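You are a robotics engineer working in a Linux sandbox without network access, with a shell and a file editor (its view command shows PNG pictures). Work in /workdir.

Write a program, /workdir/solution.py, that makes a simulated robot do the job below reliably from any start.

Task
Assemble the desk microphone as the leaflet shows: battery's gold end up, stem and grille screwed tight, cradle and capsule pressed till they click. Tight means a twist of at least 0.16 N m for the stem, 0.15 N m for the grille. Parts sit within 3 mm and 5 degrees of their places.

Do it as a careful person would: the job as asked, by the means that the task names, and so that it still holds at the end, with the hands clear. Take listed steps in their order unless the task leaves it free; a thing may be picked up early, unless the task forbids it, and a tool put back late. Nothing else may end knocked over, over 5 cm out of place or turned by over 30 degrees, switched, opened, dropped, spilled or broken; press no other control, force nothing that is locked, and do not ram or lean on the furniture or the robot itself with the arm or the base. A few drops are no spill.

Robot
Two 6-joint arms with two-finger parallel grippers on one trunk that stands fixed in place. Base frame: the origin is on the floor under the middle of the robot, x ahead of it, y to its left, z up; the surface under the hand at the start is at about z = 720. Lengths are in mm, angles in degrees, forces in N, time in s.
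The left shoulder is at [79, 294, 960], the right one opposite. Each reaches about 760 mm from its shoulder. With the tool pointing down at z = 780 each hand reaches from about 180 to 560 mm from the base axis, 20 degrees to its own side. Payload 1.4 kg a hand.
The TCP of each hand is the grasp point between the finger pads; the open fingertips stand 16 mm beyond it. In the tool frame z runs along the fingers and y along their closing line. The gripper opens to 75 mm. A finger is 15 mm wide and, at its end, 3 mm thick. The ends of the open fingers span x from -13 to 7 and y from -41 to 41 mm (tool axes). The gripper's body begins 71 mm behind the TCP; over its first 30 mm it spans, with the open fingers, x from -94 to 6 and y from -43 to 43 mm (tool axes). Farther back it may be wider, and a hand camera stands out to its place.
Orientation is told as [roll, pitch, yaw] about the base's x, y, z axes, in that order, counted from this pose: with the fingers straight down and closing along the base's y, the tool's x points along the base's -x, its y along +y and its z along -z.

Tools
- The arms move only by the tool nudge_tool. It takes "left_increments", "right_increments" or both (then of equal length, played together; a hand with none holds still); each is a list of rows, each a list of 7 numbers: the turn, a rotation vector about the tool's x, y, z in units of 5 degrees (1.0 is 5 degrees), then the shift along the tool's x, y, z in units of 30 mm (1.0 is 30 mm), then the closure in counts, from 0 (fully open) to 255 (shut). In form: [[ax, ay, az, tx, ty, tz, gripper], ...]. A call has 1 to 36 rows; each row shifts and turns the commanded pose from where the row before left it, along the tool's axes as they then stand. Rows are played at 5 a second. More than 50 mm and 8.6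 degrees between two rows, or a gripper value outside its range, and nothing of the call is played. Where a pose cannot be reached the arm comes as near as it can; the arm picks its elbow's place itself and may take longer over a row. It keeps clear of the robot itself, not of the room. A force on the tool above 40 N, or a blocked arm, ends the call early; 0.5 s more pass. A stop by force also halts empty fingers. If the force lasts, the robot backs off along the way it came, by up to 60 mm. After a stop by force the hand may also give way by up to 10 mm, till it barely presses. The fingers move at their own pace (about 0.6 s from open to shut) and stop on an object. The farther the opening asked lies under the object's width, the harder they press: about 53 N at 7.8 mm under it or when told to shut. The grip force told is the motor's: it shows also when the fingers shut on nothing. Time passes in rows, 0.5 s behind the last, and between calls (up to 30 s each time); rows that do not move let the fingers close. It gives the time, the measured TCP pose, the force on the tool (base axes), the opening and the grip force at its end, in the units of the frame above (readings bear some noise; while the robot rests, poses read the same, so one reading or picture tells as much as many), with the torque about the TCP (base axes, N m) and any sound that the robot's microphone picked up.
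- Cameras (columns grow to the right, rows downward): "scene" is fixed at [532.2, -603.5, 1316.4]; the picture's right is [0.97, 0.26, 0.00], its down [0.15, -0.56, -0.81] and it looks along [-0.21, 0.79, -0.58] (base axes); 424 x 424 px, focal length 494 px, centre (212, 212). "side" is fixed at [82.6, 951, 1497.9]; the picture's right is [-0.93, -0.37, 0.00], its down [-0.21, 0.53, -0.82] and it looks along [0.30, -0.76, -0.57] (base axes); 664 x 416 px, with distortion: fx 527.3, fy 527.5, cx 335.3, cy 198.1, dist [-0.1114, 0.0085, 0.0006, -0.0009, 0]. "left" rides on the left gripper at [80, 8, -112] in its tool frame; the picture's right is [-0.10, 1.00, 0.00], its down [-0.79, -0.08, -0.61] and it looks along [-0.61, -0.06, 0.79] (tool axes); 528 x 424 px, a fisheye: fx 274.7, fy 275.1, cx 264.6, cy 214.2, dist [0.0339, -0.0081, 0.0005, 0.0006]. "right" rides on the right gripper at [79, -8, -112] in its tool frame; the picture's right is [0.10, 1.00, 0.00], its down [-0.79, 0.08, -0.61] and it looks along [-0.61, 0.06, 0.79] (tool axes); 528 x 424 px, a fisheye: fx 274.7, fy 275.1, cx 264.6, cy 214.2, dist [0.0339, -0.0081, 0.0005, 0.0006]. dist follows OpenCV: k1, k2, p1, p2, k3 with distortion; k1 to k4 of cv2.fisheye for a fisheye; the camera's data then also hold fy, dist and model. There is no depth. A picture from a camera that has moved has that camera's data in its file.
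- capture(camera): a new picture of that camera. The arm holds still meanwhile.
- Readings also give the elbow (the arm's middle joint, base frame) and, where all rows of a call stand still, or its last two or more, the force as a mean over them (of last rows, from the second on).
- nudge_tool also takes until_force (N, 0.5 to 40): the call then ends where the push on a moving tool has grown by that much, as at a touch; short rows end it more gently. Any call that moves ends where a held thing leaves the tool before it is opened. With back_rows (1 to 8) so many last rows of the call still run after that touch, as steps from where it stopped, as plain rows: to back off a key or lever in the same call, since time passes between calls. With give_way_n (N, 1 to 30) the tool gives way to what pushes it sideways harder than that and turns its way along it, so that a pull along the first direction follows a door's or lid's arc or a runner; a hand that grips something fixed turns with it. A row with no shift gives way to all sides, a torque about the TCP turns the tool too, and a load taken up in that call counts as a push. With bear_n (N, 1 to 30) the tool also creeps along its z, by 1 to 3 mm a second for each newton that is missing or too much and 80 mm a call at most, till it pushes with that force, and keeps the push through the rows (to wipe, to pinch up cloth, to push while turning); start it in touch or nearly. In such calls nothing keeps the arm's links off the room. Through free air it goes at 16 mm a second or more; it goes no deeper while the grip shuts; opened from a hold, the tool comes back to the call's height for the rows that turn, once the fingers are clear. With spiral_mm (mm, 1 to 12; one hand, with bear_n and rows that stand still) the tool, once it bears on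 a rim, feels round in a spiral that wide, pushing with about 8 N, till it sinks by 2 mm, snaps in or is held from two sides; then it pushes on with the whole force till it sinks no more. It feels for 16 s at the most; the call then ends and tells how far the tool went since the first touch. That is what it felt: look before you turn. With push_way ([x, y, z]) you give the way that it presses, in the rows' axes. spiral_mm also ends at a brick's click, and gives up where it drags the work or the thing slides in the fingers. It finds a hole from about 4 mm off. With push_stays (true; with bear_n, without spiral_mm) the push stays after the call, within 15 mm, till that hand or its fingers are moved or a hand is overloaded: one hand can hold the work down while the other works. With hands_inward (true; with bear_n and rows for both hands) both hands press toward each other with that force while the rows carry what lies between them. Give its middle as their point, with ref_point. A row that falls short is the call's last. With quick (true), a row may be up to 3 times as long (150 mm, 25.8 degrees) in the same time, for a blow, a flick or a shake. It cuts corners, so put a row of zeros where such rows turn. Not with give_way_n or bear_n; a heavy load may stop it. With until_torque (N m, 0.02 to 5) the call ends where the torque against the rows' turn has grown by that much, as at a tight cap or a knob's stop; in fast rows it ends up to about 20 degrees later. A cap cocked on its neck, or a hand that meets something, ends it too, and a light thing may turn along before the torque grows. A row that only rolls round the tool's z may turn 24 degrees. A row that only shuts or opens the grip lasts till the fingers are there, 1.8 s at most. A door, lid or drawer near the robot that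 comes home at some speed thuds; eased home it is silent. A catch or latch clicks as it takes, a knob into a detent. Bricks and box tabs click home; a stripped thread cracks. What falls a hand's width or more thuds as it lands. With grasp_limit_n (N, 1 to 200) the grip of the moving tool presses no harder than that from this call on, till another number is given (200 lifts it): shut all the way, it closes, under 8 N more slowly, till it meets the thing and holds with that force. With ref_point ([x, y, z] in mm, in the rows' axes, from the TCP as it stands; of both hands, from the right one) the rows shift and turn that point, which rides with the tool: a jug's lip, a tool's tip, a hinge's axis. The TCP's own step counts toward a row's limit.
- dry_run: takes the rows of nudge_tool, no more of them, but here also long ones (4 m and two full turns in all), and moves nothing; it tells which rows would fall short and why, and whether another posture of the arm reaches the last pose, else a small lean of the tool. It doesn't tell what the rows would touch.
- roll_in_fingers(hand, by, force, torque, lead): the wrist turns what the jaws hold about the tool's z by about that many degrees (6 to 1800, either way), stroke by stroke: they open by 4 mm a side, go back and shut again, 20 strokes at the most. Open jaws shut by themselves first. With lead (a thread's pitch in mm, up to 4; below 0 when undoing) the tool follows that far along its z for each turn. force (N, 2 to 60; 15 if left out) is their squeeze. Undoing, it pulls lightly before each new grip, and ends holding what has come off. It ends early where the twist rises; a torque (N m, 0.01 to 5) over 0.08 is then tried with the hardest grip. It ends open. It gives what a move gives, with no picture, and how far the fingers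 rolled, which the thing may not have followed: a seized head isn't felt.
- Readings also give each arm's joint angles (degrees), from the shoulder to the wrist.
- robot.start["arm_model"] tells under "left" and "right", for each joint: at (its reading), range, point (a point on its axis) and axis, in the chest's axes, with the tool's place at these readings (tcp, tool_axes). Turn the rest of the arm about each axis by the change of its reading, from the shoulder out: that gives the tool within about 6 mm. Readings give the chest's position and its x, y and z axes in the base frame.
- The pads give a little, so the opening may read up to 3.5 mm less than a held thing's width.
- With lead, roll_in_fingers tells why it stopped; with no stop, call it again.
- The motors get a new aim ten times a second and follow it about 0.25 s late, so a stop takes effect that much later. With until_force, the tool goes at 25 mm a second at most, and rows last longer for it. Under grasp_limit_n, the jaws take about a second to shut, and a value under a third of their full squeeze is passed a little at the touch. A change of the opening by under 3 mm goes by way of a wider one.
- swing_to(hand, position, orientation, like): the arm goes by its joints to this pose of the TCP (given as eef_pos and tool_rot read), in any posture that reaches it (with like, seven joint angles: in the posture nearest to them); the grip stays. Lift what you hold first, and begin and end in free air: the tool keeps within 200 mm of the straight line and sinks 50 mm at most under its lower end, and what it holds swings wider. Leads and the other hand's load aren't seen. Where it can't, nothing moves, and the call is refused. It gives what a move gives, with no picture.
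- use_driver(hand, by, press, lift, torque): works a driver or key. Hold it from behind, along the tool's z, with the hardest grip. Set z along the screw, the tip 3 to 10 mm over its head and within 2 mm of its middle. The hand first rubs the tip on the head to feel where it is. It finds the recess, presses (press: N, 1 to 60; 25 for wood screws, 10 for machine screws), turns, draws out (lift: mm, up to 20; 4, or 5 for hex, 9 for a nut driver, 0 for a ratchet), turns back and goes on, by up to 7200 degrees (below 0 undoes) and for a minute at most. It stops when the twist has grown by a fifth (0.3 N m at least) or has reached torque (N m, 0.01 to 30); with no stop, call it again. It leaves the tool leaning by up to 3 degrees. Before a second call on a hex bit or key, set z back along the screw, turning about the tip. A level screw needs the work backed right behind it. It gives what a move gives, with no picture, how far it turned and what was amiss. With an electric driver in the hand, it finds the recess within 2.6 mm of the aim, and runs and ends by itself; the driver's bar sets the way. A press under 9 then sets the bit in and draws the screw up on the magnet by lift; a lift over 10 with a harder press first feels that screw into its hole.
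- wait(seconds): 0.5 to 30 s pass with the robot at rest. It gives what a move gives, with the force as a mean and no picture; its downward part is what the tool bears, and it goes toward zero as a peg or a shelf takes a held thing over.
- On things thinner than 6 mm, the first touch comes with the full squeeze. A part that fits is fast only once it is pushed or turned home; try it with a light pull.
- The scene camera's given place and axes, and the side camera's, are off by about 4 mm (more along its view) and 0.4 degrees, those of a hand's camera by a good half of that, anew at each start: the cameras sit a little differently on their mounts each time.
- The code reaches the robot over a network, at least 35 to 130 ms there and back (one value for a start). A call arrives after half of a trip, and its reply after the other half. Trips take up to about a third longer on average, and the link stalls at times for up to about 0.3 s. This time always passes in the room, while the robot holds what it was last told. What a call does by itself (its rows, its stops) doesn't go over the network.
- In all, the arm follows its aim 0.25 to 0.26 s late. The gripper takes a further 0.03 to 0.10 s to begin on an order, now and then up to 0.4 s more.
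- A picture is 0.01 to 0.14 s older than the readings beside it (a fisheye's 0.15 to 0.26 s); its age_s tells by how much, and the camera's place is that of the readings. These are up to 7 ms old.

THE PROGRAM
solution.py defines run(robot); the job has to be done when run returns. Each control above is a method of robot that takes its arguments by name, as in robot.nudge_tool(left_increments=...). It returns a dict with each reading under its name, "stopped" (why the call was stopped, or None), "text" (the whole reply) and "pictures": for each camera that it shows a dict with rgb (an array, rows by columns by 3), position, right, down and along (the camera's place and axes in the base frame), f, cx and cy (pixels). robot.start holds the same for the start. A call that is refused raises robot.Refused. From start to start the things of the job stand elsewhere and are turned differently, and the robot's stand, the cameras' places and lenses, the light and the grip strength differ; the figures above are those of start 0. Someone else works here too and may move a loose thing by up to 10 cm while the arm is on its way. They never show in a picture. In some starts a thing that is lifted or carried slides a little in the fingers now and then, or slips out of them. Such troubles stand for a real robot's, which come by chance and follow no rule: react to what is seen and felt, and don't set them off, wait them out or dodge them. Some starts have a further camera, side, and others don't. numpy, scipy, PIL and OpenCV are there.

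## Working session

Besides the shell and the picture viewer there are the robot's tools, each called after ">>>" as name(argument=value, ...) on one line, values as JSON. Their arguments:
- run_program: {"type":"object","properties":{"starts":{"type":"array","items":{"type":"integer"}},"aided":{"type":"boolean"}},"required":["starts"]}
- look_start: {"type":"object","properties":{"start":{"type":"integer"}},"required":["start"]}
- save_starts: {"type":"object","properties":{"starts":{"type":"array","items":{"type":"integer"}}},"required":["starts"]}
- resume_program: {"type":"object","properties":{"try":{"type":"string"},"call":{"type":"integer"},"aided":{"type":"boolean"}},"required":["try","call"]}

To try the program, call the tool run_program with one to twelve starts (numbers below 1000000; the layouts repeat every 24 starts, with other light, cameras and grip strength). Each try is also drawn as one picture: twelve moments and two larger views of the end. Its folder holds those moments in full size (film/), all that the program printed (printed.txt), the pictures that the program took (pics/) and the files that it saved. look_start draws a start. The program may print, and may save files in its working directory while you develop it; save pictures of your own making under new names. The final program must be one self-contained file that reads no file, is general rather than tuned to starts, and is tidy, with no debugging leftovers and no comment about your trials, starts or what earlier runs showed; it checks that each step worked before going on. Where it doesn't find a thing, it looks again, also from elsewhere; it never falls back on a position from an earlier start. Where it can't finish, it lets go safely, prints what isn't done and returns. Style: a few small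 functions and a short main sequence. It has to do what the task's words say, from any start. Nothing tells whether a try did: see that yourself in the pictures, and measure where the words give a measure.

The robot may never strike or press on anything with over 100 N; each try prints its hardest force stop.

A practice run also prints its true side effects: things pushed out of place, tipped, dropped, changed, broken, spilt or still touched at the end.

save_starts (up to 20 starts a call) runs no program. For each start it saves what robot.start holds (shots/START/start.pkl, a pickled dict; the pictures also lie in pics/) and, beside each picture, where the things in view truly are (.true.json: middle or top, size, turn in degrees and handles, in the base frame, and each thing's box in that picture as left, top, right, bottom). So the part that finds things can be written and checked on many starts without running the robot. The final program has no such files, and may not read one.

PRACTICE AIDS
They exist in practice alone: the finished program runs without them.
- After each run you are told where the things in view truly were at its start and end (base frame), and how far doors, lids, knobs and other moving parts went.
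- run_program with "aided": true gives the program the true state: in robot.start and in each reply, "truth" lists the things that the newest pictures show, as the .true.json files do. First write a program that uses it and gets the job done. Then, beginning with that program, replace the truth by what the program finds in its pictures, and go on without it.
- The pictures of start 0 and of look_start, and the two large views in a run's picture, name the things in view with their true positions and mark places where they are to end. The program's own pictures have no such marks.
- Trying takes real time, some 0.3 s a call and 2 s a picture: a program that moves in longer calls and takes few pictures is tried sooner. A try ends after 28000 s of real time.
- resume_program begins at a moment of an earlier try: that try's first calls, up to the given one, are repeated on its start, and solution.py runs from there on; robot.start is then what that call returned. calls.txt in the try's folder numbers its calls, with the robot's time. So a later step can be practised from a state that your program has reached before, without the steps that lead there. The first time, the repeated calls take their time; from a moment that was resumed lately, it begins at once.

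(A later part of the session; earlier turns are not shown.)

```bash
cd /workdir; cat src/e_find.py src/f_world.py src/g_plan.py
```

```text
# -------------------------------------------------------------------------------- finding

def patch(materials, points):
    """Points that show one of these materials, with the way that they face."""
    points = np.array(points, float)
    return materials.split(), points, np.broadcast_to(Z, points.shape)


def cap(materials, z, *radii):
    return patch(materials, np.vstack([ring(radius, z, count=12) for radius in radii]))


def wall(materials, radius, *heights):
    points = np.vstack([ring(radius, z, count=8) for z in heights])
    return materials.split(), points, points * (1, 1, 0) / radius


def on_sheet(across, up):
    return [SHEET[0] + a * (SHEET[1] - SHEET[0]) + u * (SHEET[3] - SHEET[0]) for a in across for u in up]


PATCHES = {                                   # the first two serve the coarse search
    "foot": [patch("dark", np.vstack([oblong(-44, 44, -56, 56, PLATE, 12)[::2], ring(28, PLATE, count=10)])),
             patch("table", [row[:3] for ends in itertools.pairwise(oblong(-62, 62, -74, 74, 9)[[0, 5, 10, 15, 0]])
                             for row in along(*ends, 25)]),
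             patch("black", oblong(-3, 3, SOCKET - 1.5, SOCKET + 1.5, PLATE)[::5])],
    "holder": [patch("white", [(x, y, 16.2) for x in (-80, -50, -35, -20, 20, 32) for y in (-12, 12)]),
               patch("table", [(x, y, 8) for x in (-95, -55, -25, 5, 47) for y in (-30, 30)] + [(-98, 0, 8), (50, 0, 8)]),
               patch("dark black", np.vstack([ring(2, 21, count=4), ring(3, 16.2, (-66, 0), 4)]))],
    "leaflet": [patch("white steel", on_sheet(np.linspace(0.02, 0.98, 16), [0.02])),
                patch("table", [(x, -68, 0) for x in np.linspace(-200, 200, 16)]),
                patch("white steel", on_sheet([0.02, 0.98], [0.02, 0.05, 0.08, 0.11])),
                patch("table", on_sheet([-0.02, 1.02], [0, 0.02, 0.04, 0.06]))],
    "body": [wall("blue", 20.9, 10, 25, 40), cap("steel", 71, 16), cap("table blue", 71, 26)],
    "cradle": [cap("dark black", 41, 10, 23), cap("table", 27, 38), wall("cord black", 26.7, 20, 33)],
    "grille": [cap("steel", 47, 7, 16), cap("table mirror", 47, 27), wall("mirror", 22, 12, 30)],
    "sleeve": [cap("orange", 32, 6, 13), wall("orange", 17.4, 8, 20), cap("table orange", 32, 22)],
    "capsule": [cap("dark", 32, 3, 7), wall("gold", 12.9, 8, 20), cap("table gold", 32, 17)],
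    "battery": [cap("gold", 48.7, 4.5), wall("green", 6.9, 8, 17, 26), cap("table gold green", 48.7, 11)],
    "stem": [cap("steel", 36, 9.5), cap("table mirror", 36, 17), wall("mirror", 13, 10, 22)],
}
NEEDED = {"foot": 1.42, "holder": 1.3, "leaflet": 1.1, "body": 1.2, "cradle": 1.3, "grille": 1.27,
          "sleeve": 1.2, "capsule": 1.25, "battery": 1.1, "stem": 1.23}       # the rating that counts as a find
LEEWAY = np.array([1.5, 1.5, 2.5, 1, 1, 1.5])  # how far a find by colours may be from the edges' fit


def likeness(patches, poses, camera, picture, others=()):
    """How well the picture's colours fit the patches at these poses (0 to 1)."""
    views, shares = inv(camera.pose) @ poses, []
    eyes = inv(views)[..., None, :3, 3]
    for materials, points, normals in patches:
        pixels = picture.project(carry(views, points))
        weights = (((eyes - points) * normals).sum(-1) / norm(eyes - points)).clip(0) * picture.shows(pixels)
        if others:
            weights *= ~hidden(carry(poses, points), camera, others)
        fits = np.max([picture.materials[name][picture.index(pixels)] for name in materials], axis=0)
        doubt = 0.05 * len(points)
        shares.append(((weights * fits).sum(-1) + 0.3 * doubt) / (weights.sum(-1) + doubt))
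    return np.prod(shares, axis=0) ** (1 / len(shares))


def candidates(body, poses, camera, picture):
    """The few poses near these at which the body's colours fit best."""
    patches = PATCHES[body.name][:4 if body.name == "leaflet" else 2]
    scores = likeness(patches, poses, camera, picture)
    for _ in range(5):
        if not len(scores) or scores.max() < 0.45:
            break
        pose = poses[scores.argmax()]
        scores[(norm(poses[:, :3, 3] - pose[:3, 3]) < 25) & (poses[:, :3, 0] @ pose[:3, 0] > 0.8)] = 0
        for width in (3, 1.5):
            tries = pose @ frame(*np.split(RANDOM.normal(0, width, (150, 6)) * body.freedom, 2, axis=1))
            pose = tries[likeness(patches, tries, camera, picture).argmax()]
        yield pose


def rating(body, pose, camera, picture, others):
    """How well colours and edges fit the body near a pose (0 to 2), and what share of it is in view."""
    kept, (body.parent, body.local) = (body.parent, body.local), (None, pose)
    sighting = Sighting(body, camera, picture, [body, *others])
    if len(sighting.points) >= 14:
        sighting.search(LEEWAY)
        fit = pose @ frame(*np.split(sighting.step, 2))
        sighting.score += likeness(PATCHES[body.name], fit, camera, picture, others)
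    body.parent, body.local = kept
    return sighting.score, sighting.share


def best_fit(body, poses, camera, picture, others):
    """The best rating of the body near any of these poses, and that pose."""
    found = [(rating(body, pose, camera, picture, others)[0], pose) for pose in candidates(body, poses, camera, picture)]
    return max(found, key=lambda pair: pair[0], default=(0, None))


def poses_in_view(body, camera, picture, others):
    """Poses all over the table at which the picture might show the body."""
    yaws = {"foot": range(0, 360, 15), "holder": range(-165, 0, 15)}.get(body.name, [0])
    places = table_grid(10 if body.freedom[5] else 5).reshape(-1, 3)
    first = PATCHES[body.name][0]
    places = places[likeness([first], frame(places), camera, picture) > (0.15 if body.freedom[5] else 0.31)]
    middles = places + first[1][:, 2].mean() * Z
    keep = picture.shows(picture.project(carry(inv(camera.pose), middles))) & ~hidden(middles, camera, others)
    for other in others:
        keep &= other.shape.distance(carry(inv(other.pose), places + 15 * Z)) > 4
    return frame(places[keep, None], np.outer(yaws, Z)).reshape(-1, 4, 4)


def table_grid(step):
    return np.moveaxis(np.mgrid[130:790:step, -460:500:step, TABLE_Z:TABLE_Z + 1], 0, -1)[:, :, 0]


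# ---------------------------------------------------------------------------------- world

CELL = 8
CELLS = table_grid(CELL)


class World:
    """All that is known: the arms, the things, and where the table is bare."""

    def __init__(self, robot):
        self.robot, self.estimate, self.clicks = robot, Filter(), 0
        self.things = {name: Body(name, SHAPES[name], self.estimate) for name in (*PATCHES, "shield")}
        self.things["next leaflet"] = Body("leaflet", SHAPES["leaflet"], self.estimate)
        self.arms = [Arm(side, self) for side in ("left", "right")]
        self.bare, self.from_clutter = np.zeros(CELLS.shape[:2]), np.full(CELLS.shape[:2], 100.0)
        self.take(robot.start)

    @property
    def known(self):
        return [body for body in self.things.values() if body.known]

    def take(self, reply):
        self.clicks += any(line.startswith("heard") and "snap" in line for line in reply["text"].splitlines())
        for arm in self.arms:
            arm.take(reply)

    def clearance(self, points, ignored=()):
        """The points' distance from the table, the robot's platform and the things."""
        gaps = np.minimum(points[..., 2] - TABLE_Z, PLATFORM.distance(points) + 8)
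        for body in self.known:
            if body not in ignored:
                gaps = np.minimum(gaps, body.shape.distance(carry(inv(body.pose), points)))
        return gaps

    def look(self, arm, data=None):
        """Corrects the estimate by a picture from the arm's camera; paper is too soft for that."""
        picture = Picture(data or self.robot.capture(camera=arm.side)["pictures"][arm.side])
        rigid = [body for body in self.known if body.name != "leaflet"]
        return picture, absorb(self.estimate, arm.camera, picture, arm.hand[:2] + rigid, arm.hand + self.known)

    def survey(self, arm, data=None):
        """Looks, and searches the picture for all that is unknown or not where it was."""
        picture, sightings = self.look(arm, data)
        for key, body in self.things.items():
            if body.name == "leaflet":
                self.search_leaflet(body, -550 * (key != "leaflet"), arm, picture)
            elif body.parent is None and body.name in PATCHES:
                self.search(body, arm, picture)
        self.map_table(arm, picture)
        return picture, sightings

    def search(self, body, arm, picture):
        others = arm.hand + [other for other in self.known if body not in (other, other.parent)]
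        view, needed = (arm.camera, picture, others), NEEDED[body.name]
        present, share = rating(body, body.pose, *view) if body.known else (0, 1)
        if present > needed - 0.15:
            return
        best, pose = best_fit(body, poses_in_view(body, *view), *view)
        self.log(body, present, best, pose, share)
        if best > needed + 0.1 * (share < 0.5):
            body.put(None, pose, body.freedom * (50, 50, 0, 0, 0, 20))
            absorb(self.estimate, arm.camera, picture, [body], [body, *others], LEEWAY)
            if body.name == "holder" and not self.things["shield"].known:
                self.things["shield"].put(body, frame(4 * Z), (0.5, 0.5, 0.3, 2.5, 2.5, 3))
        elif share > 0.7 and present < needed - 0.45:
            body.known = False

    def search_leaflet(self, body, aside, arm, picture):
        """The leaflets stand side by side behind the holder."""
        holder = self.things["holder"]
        if holder.known:
            view = arm.camera, picture, arm.hand + [other for other in self.known if other is not body]
            places = np.mgrid[aside:aside + 260:10, 110:210:6, -12:13:3].reshape(3, -1).T
            best, pose = best_fit(body, holder.pose @ frame(places * (1, 1, 0), places * Z), *view)
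            present = rating(body, body.pose, *view)[0] if body.known else 0
            self.log(body, present, best, pose, 1)
            if best > max(NEEDED["leaflet"], present + 0.1, min(body.rated, 1.45)):
                body.put(holder, inv(holder.pose) @ pose, np.zeros(6))
                body.rated = best

    def log(self, *a):
        pass

    def map_table(self, arm, picture):
        """Notes where the picture shows bare table (up to 1) and where something else (down to -1)."""
        points = carry(inv(arm.camera.pose), CELLS)
        pixels = picture.project(points)
        seen = picture.shows(pixels) & (norm(points) < 1.6 * (arm.camera.pose[2, 3] - TABLE_Z))
        seen[seen] = ~hidden(CELLS[seen], arm.camera, arm.hand + self.known)
        green = np.maximum(picture.materials["table"], picture.materials["mirror"])[picture.index(pixels)] > 0.15
        self.bare[seen] = (self.bare + np.where(green, 1, -0.6))[seen].clip(-1, 1)
        self.bare[self.clearance(CELLS + 25 * Z) < 14] = 0
        self.from_clutter = CELL * distance_transform_edt(cv2.blur(self.bare, (2, 2)) > -0.5)

    def clutter_gaps(self, points):
        """The points' distance from what lies on the table unknown, taken as 30 mm high."""
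        cells = np.rint((points - CELLS[0, 0])[..., :2] / CELL).clip(0, np.array(self.bare.shape) - 1).astype(int)
        return np.hypot(self.from_clutter[cells[..., 0], cells[..., 1]], (points[..., 2] - TABLE_Z - 30).clip(0))

    def bare_spots(self, count):
        """Some roomy places on the table, where both arms reach well."""
        free = CELL * distance_transform_edt(self.bare > 0)
        free = np.minimum(free, self.clearance(CELLS + 70 * Z))
        merits = (free.clip(0, 70) - 0.1 * norm(CELLS - (400, 0, TABLE_Z)) + RANDOM.uniform(0, 10, free.shape))[free > 35]
        return CELLS[free > 35][np.argsort(-merits)[:count * 5:5]]

    def outlook(self, point):
        """An arm and a pose from which its camera has a good view of a place on the table."""
        options = []
        for arm in self.arms:
            turns, pitches = np.mgrid[-60:61:15, -10:51:10].reshape(2, -1)
            radial = np.degrees(np.arctan2(*(point - arm.kin.mount)[1::-1]))
            poses = stance(point, radial / 2 + turns, pitches) @ frame(np.outer(-215 - abs(pitches), Z))
            room = arm.room(poses, arm.width, beside=(arm.other.rest, 75)).clip(0, 0.6)
            merits = room - abs(pitches - 15) / 150 - abs(turns) / 300 + RANDOM.uniform(0, 0.2, len(room))
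            options += [(merit, arm, pose) for merit, pose in zip(merits[room > 0.3], poses[room > 0.3])]
        return max(options, key=lambda option: option[0], default=(0, None, None))[1:]


# ------------------------------------------------------------------------------- planning

# A part's width between the pads, the height at which it is held and the squeeze (N); what it goes
# onto; and the heights of its underside as it meets that, as it is let go, and at the end.
Part = namedtuple("Part", "width grip squeeze mate entry rest seat")
PARTS = {
    "stem": Part(26, 21, 45, "foot", 30, 24.4, 18),
    "cradle": Part(53.4, 25, 200, "stem", 66, 54, 54),
    "body": Part(41.8, 42, 200, "cradle", 95, 71, 71),
    "battery": Part(13.8, 39, 45, "body", 142, 114, 105),
    "capsule": Part(25.8, 19, 200, "body", 156, 136, 136),
    "sleeve": Part(34.8, 17, 15, "capsule", 174, 142, 142),
    "grille": Part(44, 28, 45, "body", 174, 136.5, 133),
    "shield": Part(7.6, 150, 200, "foot", 17.5, 4, 4),
}
HOVER = 45                                    # how far back from a grip the hand comes and goes
Grip = namedtuple("Grip", "local width cost")  # the tool's pose in a part's frame


def grip_at(height, pitch, heading=0, lead=8):
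    """A grip on a part's axis, which crosses the fingers so far beyond the TCP."""
    return stance(height * Z, heading, pitch) @ frame(-lead * Z)


def grips_of(name):
    """The ways to hold a part, and the turns about its axis that make no difference."""
    part, pitches = PARTS[name], np.array([-35, -25, -12, 0, 10, 20, 30, 40, 50, 57])
    grips = [Grip(grip_at(part.grip + rise, pitch), part.width, abs(pitch - 5) / 150 + rise / 40)
             for pitch in pitches for rise in ((0, 6) if pitch > 45 and name != "battery" else (0,))]
    if name != "shield":
        return grips, spin(Z, np.arange(0, 360, 10))
    grips += [Grip(frame(146 * Z) @ spin(Y, roll) @ grip_at(0, pitch, 90, 4), 60, 0.1 + np.hypot(pitch, roll) / 150)
              for pitch in pitches for roll in (-30, -15, 0, 15, 30)]
    return grips, spin(Z, [0, 180])


def seat_of(world, name, height):
    """A part's pose at a height over its place, upright on the axis of what it goes onto."""
    foot, mate = world.things["foot"], world.things[PARTS[name].mate]
    if mate is foot:
        return foot.pose @ frame((0, SOCKET if name == "shield" else STUD, height))
    top = (inv(foot.pose) @ mate.pose @ frame(mate.shape.height * Z))[:2, 3]
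    return foot.pose @ frame((*top, height))


def best_pose(arm, body, poses, grip, lift, beside=None):
    """Which of the body's poses leaves the arm most room to come, grip and lift, and that room."""
    tool = poses @ grip.local
    ways = np.array([tool, tool @ frame(-HOVER * Z), raised(tool, lift)])
    room = arm.room(ways, min(grip.width + 16, 75), [body], beside or (arm.other.rest, 75)).min(0)
    merits = room + (0.1 * (np.roll(room, 1) + np.roll(room, -1)) if len(room) > 2 else 0)
    merits = merits + 0.0005 * arm.kin.slack(tool).clip(0, 60) - 0.0005 * abs(arm.kin.solve(tool)[:, 5])
    return merits.argmax(), room[merits.argmax()]


def plan_carry(world, body, seats, lift):
    """The arm and grip with most room both at the body and at one of the seats, and that room."""
    (grips, turns), options = grips_of(body.name), []
    for arm, grip in itertools.product(world.arms, sorted(grips, key=lambda grip: grip.cost)):
        if options and max(option[0] for option in options) > 1 - grip.cost:
            continue
        turn, room = best_pose(arm, body, body.pose @ turns, grip, 30)
        if room > 0 and len(seats):
            room = min(room, best_pose(arm, body, (seats[:, None] @ turns).reshape(-1, 4, 4), grip, lift)[1])
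        options.append((room * (1 - grip.cost), room, arm, grip._replace(local=turns[turn] @ grip.local)))
    return max(options, key=lambda option: option[0])[1:]


def plan_strokes(world, body, arms, height, beside=None):
    """The arm, and its grips from the first to the last, for the best strokes round the body."""
    options, headings = [], np.arange(200, -201, -5)
    axis = frame(body.pose[:3, 3])
    for arm, pitch in itertools.product(arms, (0, 10, 20, 30, 40, 50)):
        tools = axis @ grip_at(height, pitch, headings)
        room = arm.room(tools, PARTS[body.name].width + 14, [body], beside or (arm.other.rest, 75))
        for first in np.flatnonzero(room > 0.15):
            least = np.minimum.accumulate(room[first:first + 35])
            merits = least.clip(0, 0.6) * np.sqrt(np.arange(len(least))) * (least > 0.15) * (1 - pitch / 80)
            options.append((merits.max(), arm, pitch, headings[first], headings[first + merits.argmax()], least[merits.argmax()]))
    return max(options, key=lambda option: option[0], default=(0,) * 6)


def plan_steadying(world, body, grille):
    """An arm and a low grip on the body that leave the other arm room to turn the grille."""
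    options, headings = [], np.arange(-100, 101, 10)
    for arm, pitch in itertools.product(world.arms, (72,)):
        for heading in headings:
            grip = Grip(grip_at(33, pitch, heading, 11), PARTS["body"].width, 0)
            room = best_pose(arm, body, frame(body.pose[None, :3, 3]), grip, 0)[1]
            if room > 0.1:
                strokes = plan_strokes(world, grille, [arm.other], 33, (frame(body.pose[:3, 3]) @ grip.local, grip.width))
                options.append((min(room, 0.6) * strokes[0], arm, grip, heading, room, strokes))
    return max(options, key=lambda option: option[0], default=(0,) * 6)
```

```bash
cd /workdir; cat tools/h.py tools/p1.py tools/p2.py tools/build.sh tools/last.sh; cat solution.py; ls runs | tail -30; ls
```

```text
# dev harness
import sys,os,pickle,time; sys.path.insert(0,'/workdir/tools')
from mic import *
import mic
from PIL import Image
np.set_printoptions(precision=1,suppress=True,linewidth=220)
NAMES={'foot':'cast foot','holder':'pop shield','sleeve':'foam sleeve','body':'microphone body','cradle':'shock cradle','grille':'grille','shield':'pop shield','stem':'stem','capsule':'capsule','battery':'battery','leaflet':'leaflet','next leaflet':'leaflet2'}
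def true_pose(truth,n):
    t=truth[NAMES[n]];return frame([*t['centre'][:2],724 if n=='shield' else 720],[0,0,t['yaw']])
def note(T,things):
    for t in things:
        n=t['name']
        if n=='leaflet' and t['centre'][1]>330: n='leaflet2'
        T[n]=t
    return T
def show(pic,S,s=2):
    im=cv2.resize(pic.data['rgb'],None,fx=s,fy=s,interpolation=cv2.INTER_CUBIC)
    for b,g in S.items():
        for u in g.linearise()[0]: cv2.circle(im,(int((u[0]+.5)*s*16-8),int((u[1]+.5)*s*16-8)),12,(255,0,255) if g.seen else (255,255,0),-1,cv2.LINE_AA,4)
    return Image.fromarray(im)
def extra(r):
    return [l for l in r['text'].split('\n') if not l.startswith(('left_','right_','chest','left joints','right joints','truth','t:'))]
class Rec:
    def __init__(s,robot): s._r=robot; s.start=robot.start; s.Refused=robot.Refused; s.n=0; s.truth=note({},robot.start.get('truth',[]))
    def __getattr__(s,k):
        if k.startswith('_'): raise AttributeError(k)
        def f(**a):
            r=getattr(s._r,k)(**a); s.n+=1; note(s.truth,r.get('truth',[]));s.last=r
            if k=='capture':
                if 'heard' in r['text']: print('  [%d] in capture'%s.n,r['text'][:200])
            elif extra(r): print('  [%d]'%s.n,' / '.join(extra(r))[:200])
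            return r
        return f
def init(w,T):
    for n,b in w.things.items():
        if not b.known and NAMES[n] in T: b.put(None,true_pose(T,n),[1,1,0,0,0,1*(b.name in('foot','holder','shield','leaflet'))])
class Fake:
    def __init__(s,st): s.start=st; s.Refused=Exception
import sys; sys.path.insert(0,'/workdir/tools')
from sv import *
from multiprocessing import Pool
C=pickle.load(open('view/c7.pkl','rb'))
def desc(w,b,arm,grip):
    p=b.pose@grip.local; z=p[:3,2]; return '%s p%.0f'%(arm.side[0].upper(),np.degrees(np.arccos(-z[2].clip(-1,1))))+(' w60' if grip.width==60 else '')
def job(i):
    st,D,T=loadsv(files()[i]);w=World(Fake(st));init(w,T);P=w.things
    if not P['next leaflet'].known: P['next leaflet'].put(None,P['holder'].pose@frame([-419,169,0]),[0]*6)
    w.bare=C[i][1].copy();w.bare[w.clearance(CELLS+25*Z)<14]=0;w.from_clutter=CELL*distance_transform_edt(cv2.blur(w.bare,(2,2))>-.5)
    s='%2d'%i;t0=time.time()
    for n,part in PARTS.items():
        b=P[n];room,arm,grip=plan_carry(w,b,seat_of(w,n,part.rest)[None],part.entry-part.rest+15)
        s+=' |%s %.2f %s'%(n[:3],room,desc(w,b,arm,grip))
        if room<.25:
            room,arm,grip=plan_carry(w,b,np.zeros((0,4,4)),0);s+=' (pick %.2f %s)'%(room,desc(w,b,arm,grip))
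        b.put(P['foot'],inv(P['foot'].pose)@seat_of(w,n,part.seat),[0]*6)
        if n in('stem','grille'):
            r=plan_strokes(w,b,w.arms,part.grip+2);s+=' S[%s p%d %d %.2f]'%(r[1].side[0] if r[1] else '-',r[2],r[3]-r[4],r[5])
        if n=='grille':
            h=plan_steadying(w,P['body'],b)
            if h[0]: r=h[5];s+=' H[%s h%d %.2f; p%d %d..%d %.2f]'%(h[1].side[0],h[3],h[4],r[2],r[3],r[4],r[5])
            else: s+=' H[NONE]'
    return s+' %.0fs'%(time.time()-t0)
if __name__=='__main__':
    for r in Pool(2).imap(job,list(map(int,sys.argv[1:])) or range(24)): print(r,flush=True)
import sys; sys.path.insert(0,'/workdir/tools')
from sv import *
def world(i,upto):
    st,D,T=loadsv(files()[i]);w=World(Fake(st));init(w,T);P=w.things
    if not P['next leaflet'].known: P['next leaflet'].put(None,P['holder'].pose@frame([-419,169,0]),[0]*6)
    for n,part in PARTS.items():
        if n==upto: break
        P[n].put(P['foot'],inv(P['foot'].pose)@seat_of(w,n,part.seat),[0]*6)
    return w
def why(w,arm,pose,width,b):
    c,r=arm.balls(pose,width);o={}
    for k,t in w.things.items():
        if t.known and t is not b: o[k]=(t.shape.distance(carry(inv(t.pose),c))-r)
    o['table']=c[:,2]-720-r;o['plat']=PLATFORM.distance(c)+8-r
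    hb=hand_balls(width);ample=np.full(len(r),30.);ample[:len(hb)]=np.interp(-hb[:,2],(-13,60,120),(6,20,30))
    L=sorted(((v/ample).min(),k,v[(v/ample).argmin()],(v/ample).argmin()) for k,v in o.items())[:2]
    return ' '.join('%s %.0fmm@%s'%(k,g,hb[j,:3].round().astype(int) if j<len(hb) else 'link') for _,k,g,j in L)+' slack %.0f'%arm.kin.slack(pose)
if __name__=='__main__':
  for arg in sys.argv[1:]:
    i,n=arg.split(':');w=world(int(i),n);b=w.things[n];part=PARTS[n];H=inv(w.things['holder'].pose)
    print(arg,'at',b.pose[:2,3],'holder frame',(H@b.pose)[:2,3],'leaflet frame',(inv(w.things['leaflet'].pose)@b.pose)[:2,3],{k:(t.pose-b.pose)[:2,3] for k,t in w.things.items() if t is not b and norm((t.pose-b.pose)[:2,3])<110 and t.parent is None})
    R=[]
    for arm in w.arms:
        for pitch in(-60,-50,-42,-35,-25,-12,0,10,20,30,40,45,50,54,57,61,65):
            for rise in(0,6):
                hs=np.arange(0,360,5.);tool=b.pose@grip_at(part.grip+rise,pitch,hs)
                r=arm.room(np.array([tool,tool@frame(-20*Z)]),part.width+11,[b],(arm.other.rest,75)).min(0)
                r[arm.kin.slack(tool)<0]=-9;k=r.argmax();R.append((r[k],arm,pitch,rise,hs[k],tool[k]))
    for r,arm,p,rise,h,t in sorted(R,key=lambda x:-x[0])[:4]:
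        print('   %.2f %s p%d +%d h%.0f'%(r,arm.side,p,rise,np.degrees(np.arctan2(-t[0,1],t[1,1]))),why(w,arm,t,part.width+11,b),'| hover %.2f lift %.2f'%tuple(arm.room(np.array([t@frame(-45*Z),raised(t,30)]),part.width+11,[b],(arm.other.rest,75))))
cd /workdir; cat src/[a-z]_*.py > tools/mic.py
cd /workdir; cut -c1-${1:-210} $(ls -d runs/* | tail -1)/printed.txt | grep -v '^  look' 
import sys; sys.path.insert(0,'/workdir/tools')
from h import *
def run(robot):
    w=World(Rec(robot)); L,R=w.arms; D=[];rd={'r':robot.start}
    init(w,w.robot.truth)
    if not w.things['leaflet'].known: w.things['leaflet'].put(None,w.things['holder'].pose@frame([131,160,0]),[30,15,0,0,0,3])
    for a in w.arms: w.look(a,robot.start['pictures'][a.side])
    for p in((300,-130),(300,160),(500,200),(520,-120)):
        try:
            a=L if p[1]>0 else R
            a.other.travel(a.other.rest);a,pose=w.outlook(p,[a])
            if a is None: print('no outlook',p);continue
            a.travel(pose);r=w.robot.last;c=w.robot.capture(camera=a.side);w.look(a,c['pictures'][a.side]);init(w,w.robot.truth)
            D.append(dict(side=a.side,r={k:v for k,v in r.items() if k not in('pictures','truth')},pic=c['pictures'][a.side],truth=c['truth']))
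        except Trouble as e: print(e)
    st=dict(robot.start);st['pictures']={k:v for k,v in st['pictures'].items() if k in('left','right')}
    pickle.dump((st,D),open('survey.pkl','wb'))
021_start23
022_start23
023_start23
024_start24
024_start25
024_start26
025_start25
026_start24
026_start26
026_start27
026_start28
026_start29
026_start30
026_start31
026_start32
026_start33
026_start34
026_start35
026_start36
027_start37
027_start38
027_start39
027_start40
027_start41
027_start42
027_start43
027_start44
027_start45
027_start46
027_start47
pics
runs
shots
solution.py
src
src_old
src_old2
start0
state_a.pkl
state_b.pkl
state_c.pkl
state_d.pkl
state_e.pkl
state_f.pkl
state_g.pkl
state_h.pkl
state_i.pkl
state_j.pkl
state_k.pkl
state_l.pkl
state_m.pkl
state_n.pkl
state_o.pkl
state_p.pkl
state_q.pkl
tools
view
```

View /workdir/start0/pics/000_scene.png

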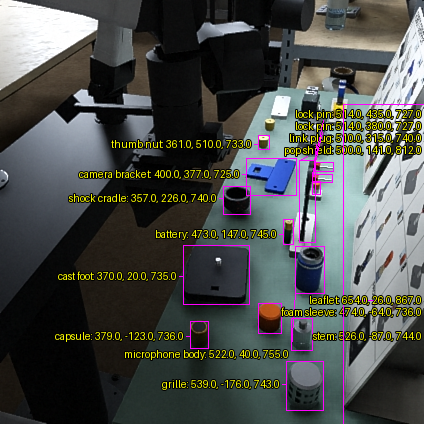

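```bash
cd /workdir; ls -la tools/*.py | awk '{print $5,$7,$8,$9}' | sort -k3 | tail -42; cat tools/dev.py; cat tools/sv.py
```

```text
767 23 04:40 tools/mont.py
767 23 04:40 tools/summ.py
1489 23 04:44 tools/kin.py
1216 23 04:44 tools/t1.py
1537 23 04:46 tools/dev.py
191 23 04:50 tools/ld.py
808 23 04:50 tools/t2.py
849 23 04:51 tools/t3.py
1934 23 04:52 tools/t4.py
1248 23 04:53 tools/t5.py
4445 23 04:54 tools/ba.py
4961 23 04:54 tools/vis.py
2375 23 04:55 tools/t6.py
948 23 04:57 tools/t7.py
748 23 04:58 tools/t8.py
2563 23 05:00 tools/t10.py
2575 23 05:00 tools/t9.py
2272 23 05:03 tools/replay.py
1046 23 05:30 tools/t11.py
1892 23 05:32 tools/t12.py
3361 23 05:33 tools/t13.py
1461 23 05:34 tools/t14.py
2778 23 05:41 tools/m.py
975 23 05:55 tools/t15.py
1177 23 06:50 tools/t17.py
690 23 06:55 tools/t16.py
1994 23 06:58 tools/h.py
32933 23 06:58 tools/mic_old.py
462 23 07:03 tools/sv.py
898 23 07:08 tools/c1.py
2953 23 07:09 tools/c2.py
815 23 07:09 tools/c3.py
731 23 07:18 tools/c5.py
1098 23 07:19 tools/c6.py
2019 23 07:20 tools/c4.py
1816 23 07:39 tools/c7.py
964 23 07:42 tools/c8.py
53785 23 07:45 tools/mic.py
1586 23 07:45 tools/p1.py
2160 23 07:54 tools/p2.py
import numpy as np, pickle, os, time
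from scipy.spatial.transform import Rotation as Rot
from kin import *
np.set_printoptions(precision=2,suppress=True,linewidth=200)
def pose(r,h): return np.array(r[h+'_eef_pos']),rot(r[h+'_tool_rot'])
def rows(p,R,p2,R2,g,step=40,ang=7):
    rv=Rot.from_matrix(R.T@R2).as_rotvec(degrees=True)
    n=int(max(1,np.ceil(np.linalg.norm(p2-p)/step),np.ceil(np.linalg.norm(rv)/ang)))
    out=[];Rk=R
    for k in range(n):
        out.append([*(rv/n/5),*(Rk.T@(p2-p)/n/30),g]);Rk=Rk@Rot.from_rotvec(rv/n,degrees=True).as_matrix()
    return [[float(x) for x in r] for r in out]
class D:
    def __init__(s,robot):
        s.robot=robot;s.r=robot.start;s.n=0;s.K={h:Kin(robot.start,h) for h in('left','right')} if 'arm_model' in robot.start else None
        s.truth={}; s.note(robot.start); s.g={'left':0,'right':0}
        os.makedirs('data',exist_ok=True)
    def note(s,r):
        for t in r.get('truth',[]):
            if t['name']=='leaflet' and t['centre'][1]>400: continue
            s.truth[t['name']]=t
    def go(s,h,p,R,**k):
        if np.ndim(R)==1: R=rot(R)
        s.r=s.robot.nudge_tool(**{h+'_increments':rows(*pose(s.r,h),np.array(p,float),R,s.g[h])},**k)
        if s.r['stopped']: print('STOP',s.r['stopped'])
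    def cap(s,c,tag=''):
        x=s.robot.capture(camera=c);s.note(x)
        pickle.dump(dict(cam=c,pic=x['pictures'][c],r={k:v for k,v in s.r.items() if k!='pictures'},truth=dict(s.truth),tag=tag),open(f'data/{s.n:03d}.pkl','wb'));s.n+=1
        return x['pictures'][c]
import sys; sys.path.insert(0,'/workdir/tools')
from h import *
import glob
def loadsv(f):
    st,D=pickle.load(open(f,'rb'));T=note({},st['truth'])
    for d in D:
        for k,v in note({},d['truth']).items(): T.setdefault(k,v)
    D=[dict(side=h,r=st,pic=st['pictures'][h],truth=st['truth']) for h in('left','right')]+D
    return st,D,T
def files(): return sorted(glob.glob('/workdir/runs/*/survey.pkl'),key=lambda f:int(f.split('start')[1].split('/')[0]))
```

```bash
cd /workdir; ls runs/023_start23 runs/022_start23; for r in runs/023_start23 runs/021_start23; do ls $r/*.py 2>/dev/null; done; ls src_old src_old2
```

```text
runs/022_start23:
calls.txt
film
film.png
o53_sh.png
o54_sh.png
o55_sh.png
o56_held.png
o57_over.png
o58_near.png
o59_near.png
o60_near.png
o61_in.png
o62_done.png
pics
printed.txt
solution.py

runs/023_start23:
calls.txt
film
film.png
o38_top.png
o39_top.png
pics
printed.txt
solution.py
runs/023_start23/solution.py
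runs/021_start23/solution.py
src_old:
a_geom.py
b_vision.py
c_arm.py
d_move.py

src_old2:
a_geom.py
b_vision.py
c_arm.py
d_move.py
f_world.py
```

```bash
cd /workdir; for r in 023 022 021 020 019 018; do echo "=== $r"; cat runs/${r}_*/solution.py | head -70; done 2>/dev/null | cut -c1-260 | head -230
```

```text
=== 023
import sys; sys.path.insert(0,'/workdir/tools')
from m import *
def run(robot):
    w=restore('g',robot); L,R=w.arms; P=w.p;a=R;b=a.held
    def rep(): w.robot.capture(camera='right');print('    ',tr(w,'capsule'),tr(w,'body'),tr(w,'battery'))
    for f in(3,4,6): z=bear(w,a,f,7);rep()
    g=a.pose.copy()
    a.set_grip(32);rep()
    b.put(P['foot'],frame([0,STUD,138]),[.3,.3,1,0,0,0]);a.held=None
    a.line(raised(a.pose,30));a.set_grip(0);w.look(a,'top')
    top=(P['foot'].pose@frame([0,STUD,170]))[:3,3];hs=np.arange(0,360,10.)
    cs=stance(top+15.4*Z,hs);h=hs[smooth(a.room(cs,0,[b])).argmax()]
    a.travel(stance(top+45*Z,h));w.look(a,'top')
    for d in(30,24,20):a.line(stance(top+d*Z,h))
    for f in(2,4,6,9,12,16):
        a.play([np.eye(4)]*6,bear_n=f);st(a,f);rep()
    a.line(raised(a.pose,30));rep()
=== 022
import sys; sys.path.insert(0,'/workdir/tools')
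from m import *
def run(robot):
    w=restore('m',robot); L,R=w.arms; P=w.p
    P['cradle'].shape=SHAPES['cradle']
    R.line(raised(R.pose,50));R.travel(R.rest)
    b=P['shield'];b.put(None,true_pose(w.robot.truth,'shield')@frame([0,0,0]),np.zeros(6));b.put(P['holder'],frame([0,0,4]),[.3,.3,.3,3,3,3]);print(tr(w,'shield'),b.pose[:3,3])
    a=L;Gs=stance(158*Z,np.array([0,180.]),0);seat=P['foot'].pose@frame([0,SOCKET,4])
    print(a.room(b.pose@Gs,30,[b]),a.room(seat@Gs,24,[b]))
    G=Gs[a.room(b.pose@Gs,30,[b]).argmax()];goal=lambda:b.pose@G
    a.set_grip(40);a.travel(goal()@frame(-60*Z));w.look(a,'sh');print(turn_of(b.local),b.pose[:3,3])
    for d in(40,25):a.line(goal()@frame(-d*Z))
    w.look(a,'sh');print(turn_of(b.local))
    for d in(12,5,0):a.line(goal()@frame(-d*Z))
    w.look(a,'sh');print(turn_of(b.local),(inv(goal())@a.pose)[:3,3]);a.settle(goal())
    a.set_grip(0,grasp_limit_n=200);st(a,'shut')
    l=inv(a.pose)@b.pose;b.put(a.kin,l,np.zeros(6));b.slacken([.8,.8,.6,1,1,1]);a.held=b
    a.line(raised(a.pose,12),pace=4);st(a,'up');a.line(raised(a.pose,30));w.look(a,'held');print('in hand',(l@inv(b.local))[:3,3],turn_of(l@inv(b.local)),tr(w,'shield'),carry(b.pose,np.array([[0,0,88.]])))
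    w.save('p')
    f=P['foot'];sp=lambda y,z:f.pose@frame([0,SOCKET,z])@spin(Z,y)@inv(b.local)
    a.held=None;room=a.room(sp(np.array([0,180.]),4),24,[b]);a.held=b;y=180*room.argmax();print(room)
    a.travel(sp(y,60));w.look(a,'over')
    for d in(24,15,10,6,3):
        a.line(sp(y,17.5+d))
        if d in(15,6,3): w.look(a,'near');print((inv(f.pose@frame([0,SOCKET,17.5+d]))@b.pose)[:3,3],tr(w,'shield'),carry(b.pose,np.array([[0,0,88.]])))
    w.save('q')
    for F in(3,6,10):z=bear(w,a,F,8)
    w.look(a,'in');print(tr(w,'shield'),w.robot.truth['pop shield']['foot_top_z'])
    if z<12:
        a.set_grip(24);a.held=None;b.put(f,frame([0,SOCKET,z])@spin(Z,y),[.3,.3,1,3,3,3]);a.line(raised(a.pose,50));w.look(a,'done');print(tr(w,'shield'),w.robot.truth['pop shield']['foot_top_z'],(f.pose@frame([0,SOCKET,0]))[:3,3])
=== 021
import sys; sys.path.insert(0,'/workdir/tools')
from m import *
def run(robot):
    w=restore('m',robot); L,R=w.arms; P=w.p
    c=lambda y,z: R.kin.solve(stance((P['foot'].pose@frame([0,STUD,z]))[:3,3],y))
    def rep(tag):
        w.robot.capture(camera='right');g,b,cr=[tr(w,n)[1] for n in('grille','body','cradle')]
        print(tag,'T',R.reads('torque'),'F',R.reads('force'),'g-b',(g-b)%360,'body',b,'cradle',cr,'foot',tr(w,'foot'),tr(w,'grille'),extra(R.reading))
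    R.follow(c([100],162));R.set_grip(0,grasp_limit_n=200);y=100
    step=lambda d:inv(R.pose)@frame((P['foot'].pose@frame([0,STUD,0]))[:3,3])@spin(Z,-d)@frame(-(P['foot'].pose@frame([0,STUD,0]))[:3,3])@R.pose
    for q in(.15,.2,.25,.3):
        R.play([np.eye(4)]*10,bear_n=30,push_stays=True);rep('bear')
        R.play([step(2)]*18,bear_n=30,until_torque=q);rep(q)
    R.play([np.eye(4)]*6,bear_n=1);rep('ease')
    R.set_grip(60);rep('open')
=== 020
import sys; sys.path.insert(0,'/workdir/tools')
from m import *
def run(robot):
    w=restore('n',robot); L,R=w.arms; P=w.p
    ax=lambda z:(P['foot'].pose@frame([0,STUD,z]))[:3,3]
    c=lambda y,z,p=0: R.kin.solve(stance(ax(z),y,p))
    def rep(tag):
        w.robot.capture(camera='right');g,b,cr=[tr(w,n)[1] for n in('grille','body','cradle')]
        print(tag,'T',R.reads('torque'),'F',R.reads('force'),'LT',L.reads('torque'),'g-b',(g-b)%360,'body',b,'cradle',cr,tr(w,'grille'),extra(R.reading))
    L.set_grip(60)
    G=lambda d:stance(ax(104),-65,75)@frame([0,0,-d])
    L.line(G(20));w.look(L,'hold');L.line(G(14));L.line(G(11));w.look(L,'hold');print('miss',(inv(G(11))@L.pose)[:3,3])
    L.set_grip(0,grasp_limit_n=200);st(L,'held');w.look(L,'held')
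    b,rb=L.balls(L.kin.solve(L.pose),42);ys=np.arange(-70,141,5.)
    a,ra=R.balls(c(ys,174,0),54);print((norm(a[:,:,None]-b)-ra[:,None]-rb).min((1,2)).round())
    y=-25;p=0
    w.arms=[R];R.set_grip(56);R.travel(stance(ax(260),y,p));w.look(R,'top')
    for z in(220,195,180,176,174):R.line(stance(ax(z),y,p))
    w.look(R,'top');R.set_grip(0,grasp_limit_n=200);rep('gripped');w.save('o')
    for k in range(14):
        R.follow(c([y-3*k-3]*2,R.pose[2,3]-720,p),bear_n=3);rep(k)
        if R.reads('torque')[2]>.6: break
    R.set_grip(56);rep('open')
=== 019
import sys; sys.path.insert(0,'/workdir/tools')
from m import *
def run(robot):
    w=restore('m',robot); L,R=w.arms; P=w.p
    ax=lambda z:(P['foot'].pose@frame([0,STUD,z]))[:3,3]
    c=lambda y,z,p=0: R.kin.solve(stance(ax(z),y,p))
    def rep(tag):
        w.robot.capture(camera='right');g,b,cr=[tr(w,n)[1] for n in('grille','body','cradle')]
        print(tag,'T',R.reads('torque'),'F',R.reads('force'),'LT',L.reads('torque'),'g-b',(g-b)%360,'body',b,'cradle',cr,'foot',tr(w,'foot'),tr(w,'grille'),extra(R.reading))
    R.line(raised(R.pose,50));R.travel(R.rest)
    hs=np.arange(-120,40,5.);ig=[P[n] for n in('body','grille','cradle','sleeve','capsule','battery','stem')]
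    for p in(75,70,65,60):
        cs=stance(ax(110),hs,p)@frame([0,0,-8]);room=np.minimum(L.room(cs,62,ig),L.room(cs@frame(-40*Z),62,ig));print(p,room.max(),hs[room.argmax()])
        if room.max()>.4: break
    h=hs[room.argmax()]
    G=lambda d:stance(ax(110),h,p)@frame([0,0,-d])
    L.set_grip(66);L.travel(G(50));w.look(L,'hold')
    for d in(35,25,18):L.line(G(d))
    w.look(L,'hold')
    for d in(12,8):L.line(G(d))
    w.look(L,'hold');print('miss',(inv(G(8))@L.pose)[:3,3])
    L.set_grip(0,grasp_limit_n=200);st(L,'held');w.look(L,'held');w.save('n')
    b,rb=L.balls(L.kin.solve(L.pose),42);ys=np.arange(-70,141,5.);best=None
    for p in(0,15,30,45):
        a,ra=R.balls(c(ys,168,p),58);g=(norm(a[:,:,None]-b)-ra[:,None]-rb).min((1,2))
        w.arms=[R];room=R.room(stance(ax(168),ys,p),58,ig);w.arms=[L,R]
        print(p,g[::3].round(),room[::3].round(1))
        m=np.minimum(g/20,room);m=np.array([m[k:k+10].min() for k in range(len(ys)-10)])
        if best is None or m.max()>best[0]: best=(m.max(),p,ys[m.argmax()+9])
    print(best);_,p,y=best
    w.arms=[R];L.hand=[];R.set_grip(60);R.travel(stance(ax(215),y,p));w.look(R,'top')
    for z in(195,180,172,168):R.line(stance(ax(z),y,p))
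    w.look(R,'top');R.set_grip(0,grasp_limit_n=200);rep('gripped');w.save('o')
    for k in range(14):
        R.follow(c([y-3*k-3]*2,R.pose[2,3]-720,p),bear_n=3);rep(k)
        if R.reads('torque')[2]>.7: break
    R.set_grip(60);rep('open')
=== 018
import sys; sys.path.insert(0,'/workdir/tools')
from m import *
def run(robot):
    w=restore('m',robot); L,R=w.arms; P=w.p
    ax=lambda z:(P['foot'].pose@frame([0,STUD,z]))[:3,3]
    c=lambda y,z,p=0: R.kin.solve(stance(ax(z),y,p))
    def rep(tag):
        w.robot.capture(camera='right');g,b,cr=[tr(w,n)[1] for n in('grille','body','cradle')]
        print(tag,'T',R.reads('torque'),'F',R.reads('force'),'LT',L.reads('torque'),'g-b',(g-b)%360,'body',b,'cradle',cr,'foot',tr(w,'foot'),extra(R.reading))
    R.line(raised(R.pose,50));R.travel(R.rest)
    G=lambda d:stance(ax(108),-45,78)@frame([0,0,-d])
    print('room',L.room(np.array([G(8),G(60)]),62,[P['body'],P['grille'],P['cradle']]))
    L.set_grip(66);L.travel(G(70));w.look(L,'hold')
    for d in(45,30,20):L.line(G(d))
    w.look(L,'hold')
    for d in(13,8):L.line(G(d))
    w.look(L,'hold');print('miss',(inv(G(8))@L.pose)[:3,3])
    L.set_grip(0,grasp_limit_n=200);st(L,'held');w.look(L,'held');w.save('n')
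    for p in(0,15,30,45):
        out=''
        for y in range(-70,141,15):
            goal=R.kin.readings_at(c([y],170,p))[1][0];s=inv(R.kin.read)@goal
            r=w.robot.dry_run(right_increments=[[*turn_of(s)/5,*s[:3,3]/30,60]])
            if p==0 and y in(-70,20,125): print(r['text'])
            a,ra=R.balls(c([y],170,p),58);b,rb=L.balls(L.kin.solve(L.pose),42)
            g=(norm(a[0][:,None]-b)-ra[:,None]-rb).min()
            out+=f" {y}:{g:.0f}{'X' if 'other arm' in r['text'] else '?' if 'short' in r['text'] else ''}"
        print(p,out)
```

```bash
cd /workdir; cat tools/t16.py tools/t17.py | cut -c1-260; for r in 023 022; do echo == $r; cut -c1-200 runs/${r}_*/printed.txt | tail -45; done
```

```text
import sys; sys.path.insert(0,'/workdir/tools')
from h import *
class Fake:
    def __init__(s,st): s.start=st; s.Refused=Exception
w=W(Fake(pickle.load(open('/workdir/shots/23/start.pkl','rb'))));L,R=w.arms;w.arms=[L]
zs=np.arange(800,1300,5.)
print('pitch',list(range(100,560,50)))
for p in(-30,-20,-10,0,10,20,30):
    out=[]
    for r in range(100,560,50):
        c=stance(np.c_[zs*0+60+r,zs*0+300,zs],0*zs,p);ok=L.slack(L.kin.solve(c))>4
        out.append(int(zs[ok].max()) if ok.any() else 0)
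    print(p,out)
for s in range(24):
    st=pickle.load(open(f'/workdir/shots/{s}/start.pkl','rb'));print(s,st['left_eef_pos'],st['left_tool_rot'],st['right_eef_pos'],st['right_tool_rot'])
import sys; sys.path.insert(0,'/workdir/tools')
from t13 import *
kit=set(NAMES.values())
im=np.full((4*330,6*260,3),255,np.uint8)
for s in range(24):
    th=layout(s);H=true_pose(th,'holder')
    f=lambda t:(inv(H)@[*t['centre'],1])[:2].round()
    print(s,'yaw',th['pop shield']['yaw'],[(n,f(t).astype(int).tolist(),int(t['yaw']-th['pop shield']['yaw'])) for n,t in th.items() if n.startswith('leaf')],[(n[:6],f(t).astype(int).tolist(),int(t['foot_top_z'][1]-720)) for n,t in th.items() if n not in kit a
    o=np.array([260*(s%6),330*(s//6)]);P=lambda p:tuple((o+np.array([p[0]/3.5+5,(650-p[1])/3.5])).astype(int).tolist())
    for n,t in th.items():
        w,d=t['size'][:2];q=carry(frame(t['centre'],[0,0,t['yaw']]),oblong(-w/2,w/2,-d/2,d/2,0))
        cv2.polylines(im,[np.array([P(p) for p in q])],True,(0,0,255) if n=='cast foot' else (0,0,0) if n in kit or n=='leaflet2' else (255,0,0))
    for y in(300,-300):cv2.circle(im,P([60,y]),20,(0,160,0))
    cv2.putText(im,str(s),P([0,0]),0,.6,(0,0,0))
cv2.imwrite('view/b.png',im)
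== 023
bear 3 bottom 142.4 t 366.7 pos [356.68   6.48 889.92] F [-0.9, -0.4, 0.9] T [-0.03, 0.02, -0.02] w 24.5 g 55.1 []
     ([357.0, 7.0, 878.0], -88.0, 1) ([356.0, 6.0, 827.0], 173.0, 1) ([357.0, 6.0, 851.0], -8.0, 2)
bear 4 bottom 142.1 t 368.7 pos [357.43   8.29 889.6 ] F [-1.7, -1.1, 5.7] T [-0.13, 0.07, -0.06] w 24.5 g 54.8 []
     ([358.0, 9.0, 878.0], -88.0, 2) ([356.0, 7.0, 828.0], 173.0, 3) ([357.0, 8.0, 851.0], -8.0, 4)
bear 6 bottom 141.8 t 370.7 pos [357.95   9.7  889.3 ] F [-0.7, -1.4, 6.5] T [-0.19, 0.11, -0.03] w 24.5 g 54.9 []
     ([358.0, 10.0, 878.0], -88.0, 2) ([357.0, 7.0, 828.0], 173.0, 5) ([358.0, 9.0, 852.0], -8.0, 6)
     ([355.0, 4.0, 874.0], -87.0, 0) ([355.0, 5.0, 827.0], 174.0, 0) ([355.0, 5.0, 850.0], -9.0, 0)
  [215] heard: snap
  look 38 top jump [ 0.3  -0.23 -0.2 ] hand:0.51/0.17! hand:0.37/0.31 foot:0.88/1.00 hold:0.71/0.86 body:0.68/0.60 crad:0.59/0.40 shie:0.84/0.82 caps:0.79/0.56 leaf:0.80/1.00
  look 39 top jump [ 0.38 -2.17  0.56] hand:0.57/0.45 hand:0.46/0.50 foot:0.81/0.96 hold:0.77/0.94 slee:0.80/0.94 body:0.70/0.68 crad:0.59/0.53 gril:0.60/0.86 shie:0.85/0.82 caps:0.79/0.71 leaf:0.70/1
2 t 384.7 pos [356.19   4.58 903.69] F [0.4, 2.0, 1.7] T [-0.01, 0.0, -0.01] w 0.0 g 42.0 []
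     ([356.0, 6.0, 872.0], -88.0, 0) ([356.0, 6.0, 827.0], 172.0, 0) ([356.0, 5.0, 850.0], -11.0, 0)
4 t 386.5 pos [356.4    4.4  903.23] F [-0.3, -1.5, 2.7] T [-0.05, 0.09, -0.03] w 0.0 g 42.8 []
     ([356.0, 6.0, 872.0], -88.0, 0) ([356.0, 5.0, 827.0], 172.0, 0) ([356.0, 5.0, 850.0], -11.0, 0)
6 t 388.3 pos [356.62   5.01 902.96] F [1.5, 3.1, 8.6] T [-0.04, 0.15, -0.02] w 0.0 g 41.8 []
     ([356.0, 6.0, 872.0], -88.0, 0) ([356.0, 6.0, 827.0], 172.0, 0) ([356.0, 5.0, 850.0], -11.0, 0)
9 t 390.2 pos [357.42   4.72 902.36] F [0.0, 0.2, 10.4] T [0.0, 0.11, 0.01] w 0.0 g 42.4 []
     ([357.0, 6.0, 872.0], -88.0, 1) ([356.0, 6.0, 827.0], 172.0, 1) ([357.0, 5.0, 850.0], -11.0, 1)
12 t 392.0 pos [357.61   4.74 901.91] F [-1.3, 1.6, 12.1] T [-0.06, 0.09, -0.01] w 0.0 g 42.8 []
     ([357.0, 6.0, 872.0], -88.0, 1) ([356.0, 6.0, 827.0], 172.0, 1) ([357.0, 5.0, 850.0], -11.0, 1)
16 t 393.8 pos [357.1    4.79 901.15] F [-2.2, -0.4, 14.5] T [-0.13, 0.16, 0.01] w 0.0 g 42.4 []
     ([357.0, 6.0, 872.0], -88.0, 1) ([357.0, 6.0, 827.0], 172.0, 1) ([357.0, 5.0, 850.0], -11.0, 1)
     ([356.0, 6.0, 872.0], -88.0, 0) ([356.0, 6.0, 827.0], 172.0, 0) ([356.0, 5.0, 850.0], -11.0, 0)
== 022
([393.0, 141.0, 812.0], -90.0, 5) [399.9  141.02 724.  ]
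[0.92 0.62] [0.02 0.88]
  look 53 sh jump [-0.33 -1.31  0.46] hand:0.73/0.72 hand:0.86/0.74 foot:0.78/0.89 hold:0.76/0.86 crad:0.61/0.51 gril:0.57/0.47 shie:0.66/0.66 stem:0.48/0.51 leaf:0.70/0.98
[4.69 0.26 0.23] [399.85 141.04 724.03]
  look 54 sh jump [-0.02  0.88  0.73] hand:0.65/0.70 hand:0.87/0.79 foot:0.82/0.89 hold:0.80/0.93 crad:0.65/0.60 shie:0.70/0.49 stem:0.39/0.26 leaf:0.68/0.89
[4.67 0.23 0.56]
  look 55 sh jump [-0.08 -0.35  0.34] hand:0.60/0.70 hand:0.81/0.70 foot:0.83/0.96 hold:0.81/0.91 crad:0.62/0.55 shie:0.65/0.60 stem:0.58/0.66 leaf:0.68/0.97
[4.7  0.26 0.65] [ 1.26 -0.52  0.29]
shut t 735.1 pos [385.32 141.   879.81] F [-0.6, 0.4, 0.6] T [0.01, -0.02, -0.02] w 5.8 g 54.7 []
up t 736.5 pos [385.23 140.65 889.75] F [0.0, -1.3, -1.4] T [-0.04, -0.02, -0.03] w 5.8 g 55.1 []
  look 56 held jump [ 0.34  0.74 -1.47] hand:0.53/0.46 hand:0.76/0.47 foot:0.84/0.97 hold:0.81/0.98 shie:0.71/0.62 leaf:0.71/0.98
in hand [1.36 1.04 0.4 ] [-0.22  0.68  0.95] ([391.0, 141.0, 853.0], -90.0, 5) [[390.6  139.79 852.33]]
saved p call 395
[0.09 0.86]
  look 57 over jump [ 1.24 -0.38  1.29] hand:0.83/0.84 hand:0.79/0.58 foot:0.79/0.94 hold:0.80/0.62 body:0.81/1.00 crad:0.63/0.76 gril:0.50/0.30! shie:0.56/0.58 leaf:0.73/0.98
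  look 58 near jump [-0.67  0.62 -0.37] hand:0.81/0.90 hand:0.77/0.68 foot:0.77/0.93 hold:0.81/0.69 body:0.78/0.94 crad:0.65/0.67 gril:0.37/0.26! shie:0.53/0.48 leaf:0.73/0.98
[10.32 13.61  3.06] ([404.0, 8.0, 844.0], -99.0, 2) [[403.45   6.5  843.49]]
  look 59 near jump [-0.46  0.77 -0.63] hand:0.81/0.94 hand:0.77/0.69 foot:0.75/0.91 hold:0.80/0.66 body:0.79/0.83 crad:0.64/0.66 gril:0.37/0.29! shie:0.55/0.44 leaf:0.71/0.97
[1.22 2.14 1.3 ] ([413.0, -1.0, 834.0], -100.0, 1) [[411.51  -1.84 832.79]]
  look 60 near jump [-0.81 -0.79  1.74] hand:0.81/0.90 hand:0.76/0.68 foot:0.72/0.87 hold:0.76/0.65 body:0.77/1.00 crad:0.63/0.68 gril:0.41/0.27! shie:0.55/0.44 leaf:0.70/0.97
[-1.08 -0.69  2.31] ([414.0, -2.0, 830.0], -100.0, 1) [[413.52  -3.95 830.81]]
saved q call 407
bear 3 bottom 4.6 t 751.2 pos [411.63  -4.07 880.63] F [4.8, -5.6, 3.6] T [-0.01, 0.11, -0.01] w 5.8 g 55.5 []
bear 6 bottom 3.8 t 753.3 pos [411.73  -3.18 879.86] F [4.2, -4.3, 7.1] T [0.04, 0.23, 0.04] w 5.8 g 55.0 []
bear 10 bottom 2.6 t 755.5 pos [411.24  -3.   878.59] F [1.2, -2.0, 8.9] T [0.03, 0.36, 0.03] w 5.8 g 55.0 []
  look 61 in jump [-0.27  0.72  1.02] hand:0.81/0.87 hand:0.80/0.71 foot:0.73/0.86 hold:0.79/0.62 body:0.73/0.80 crad:0.67/0.70 gril:0.38/0.28! shie:0.51/0.29! leaf:0.71/1.00
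([412.0, -3.0, 812.0], -100.0, 1) [724.0, 901.0]
  look 62 done jump [-0.65 -0.45 -0.32] hand:0.83/0.91 hand:0.77/0.60 foot:0.75/0.85 hold:0.74/0.65 body:0.79/0.89 crad:0.66/0.70 gril:0.37/0.29! shie:0.59/0.61 leaf:0.71/1.00
([413.0, -3.0, 812.0], -99.0, 0) [724.0, 900.0] [413.    -2.99 720.  ]
```

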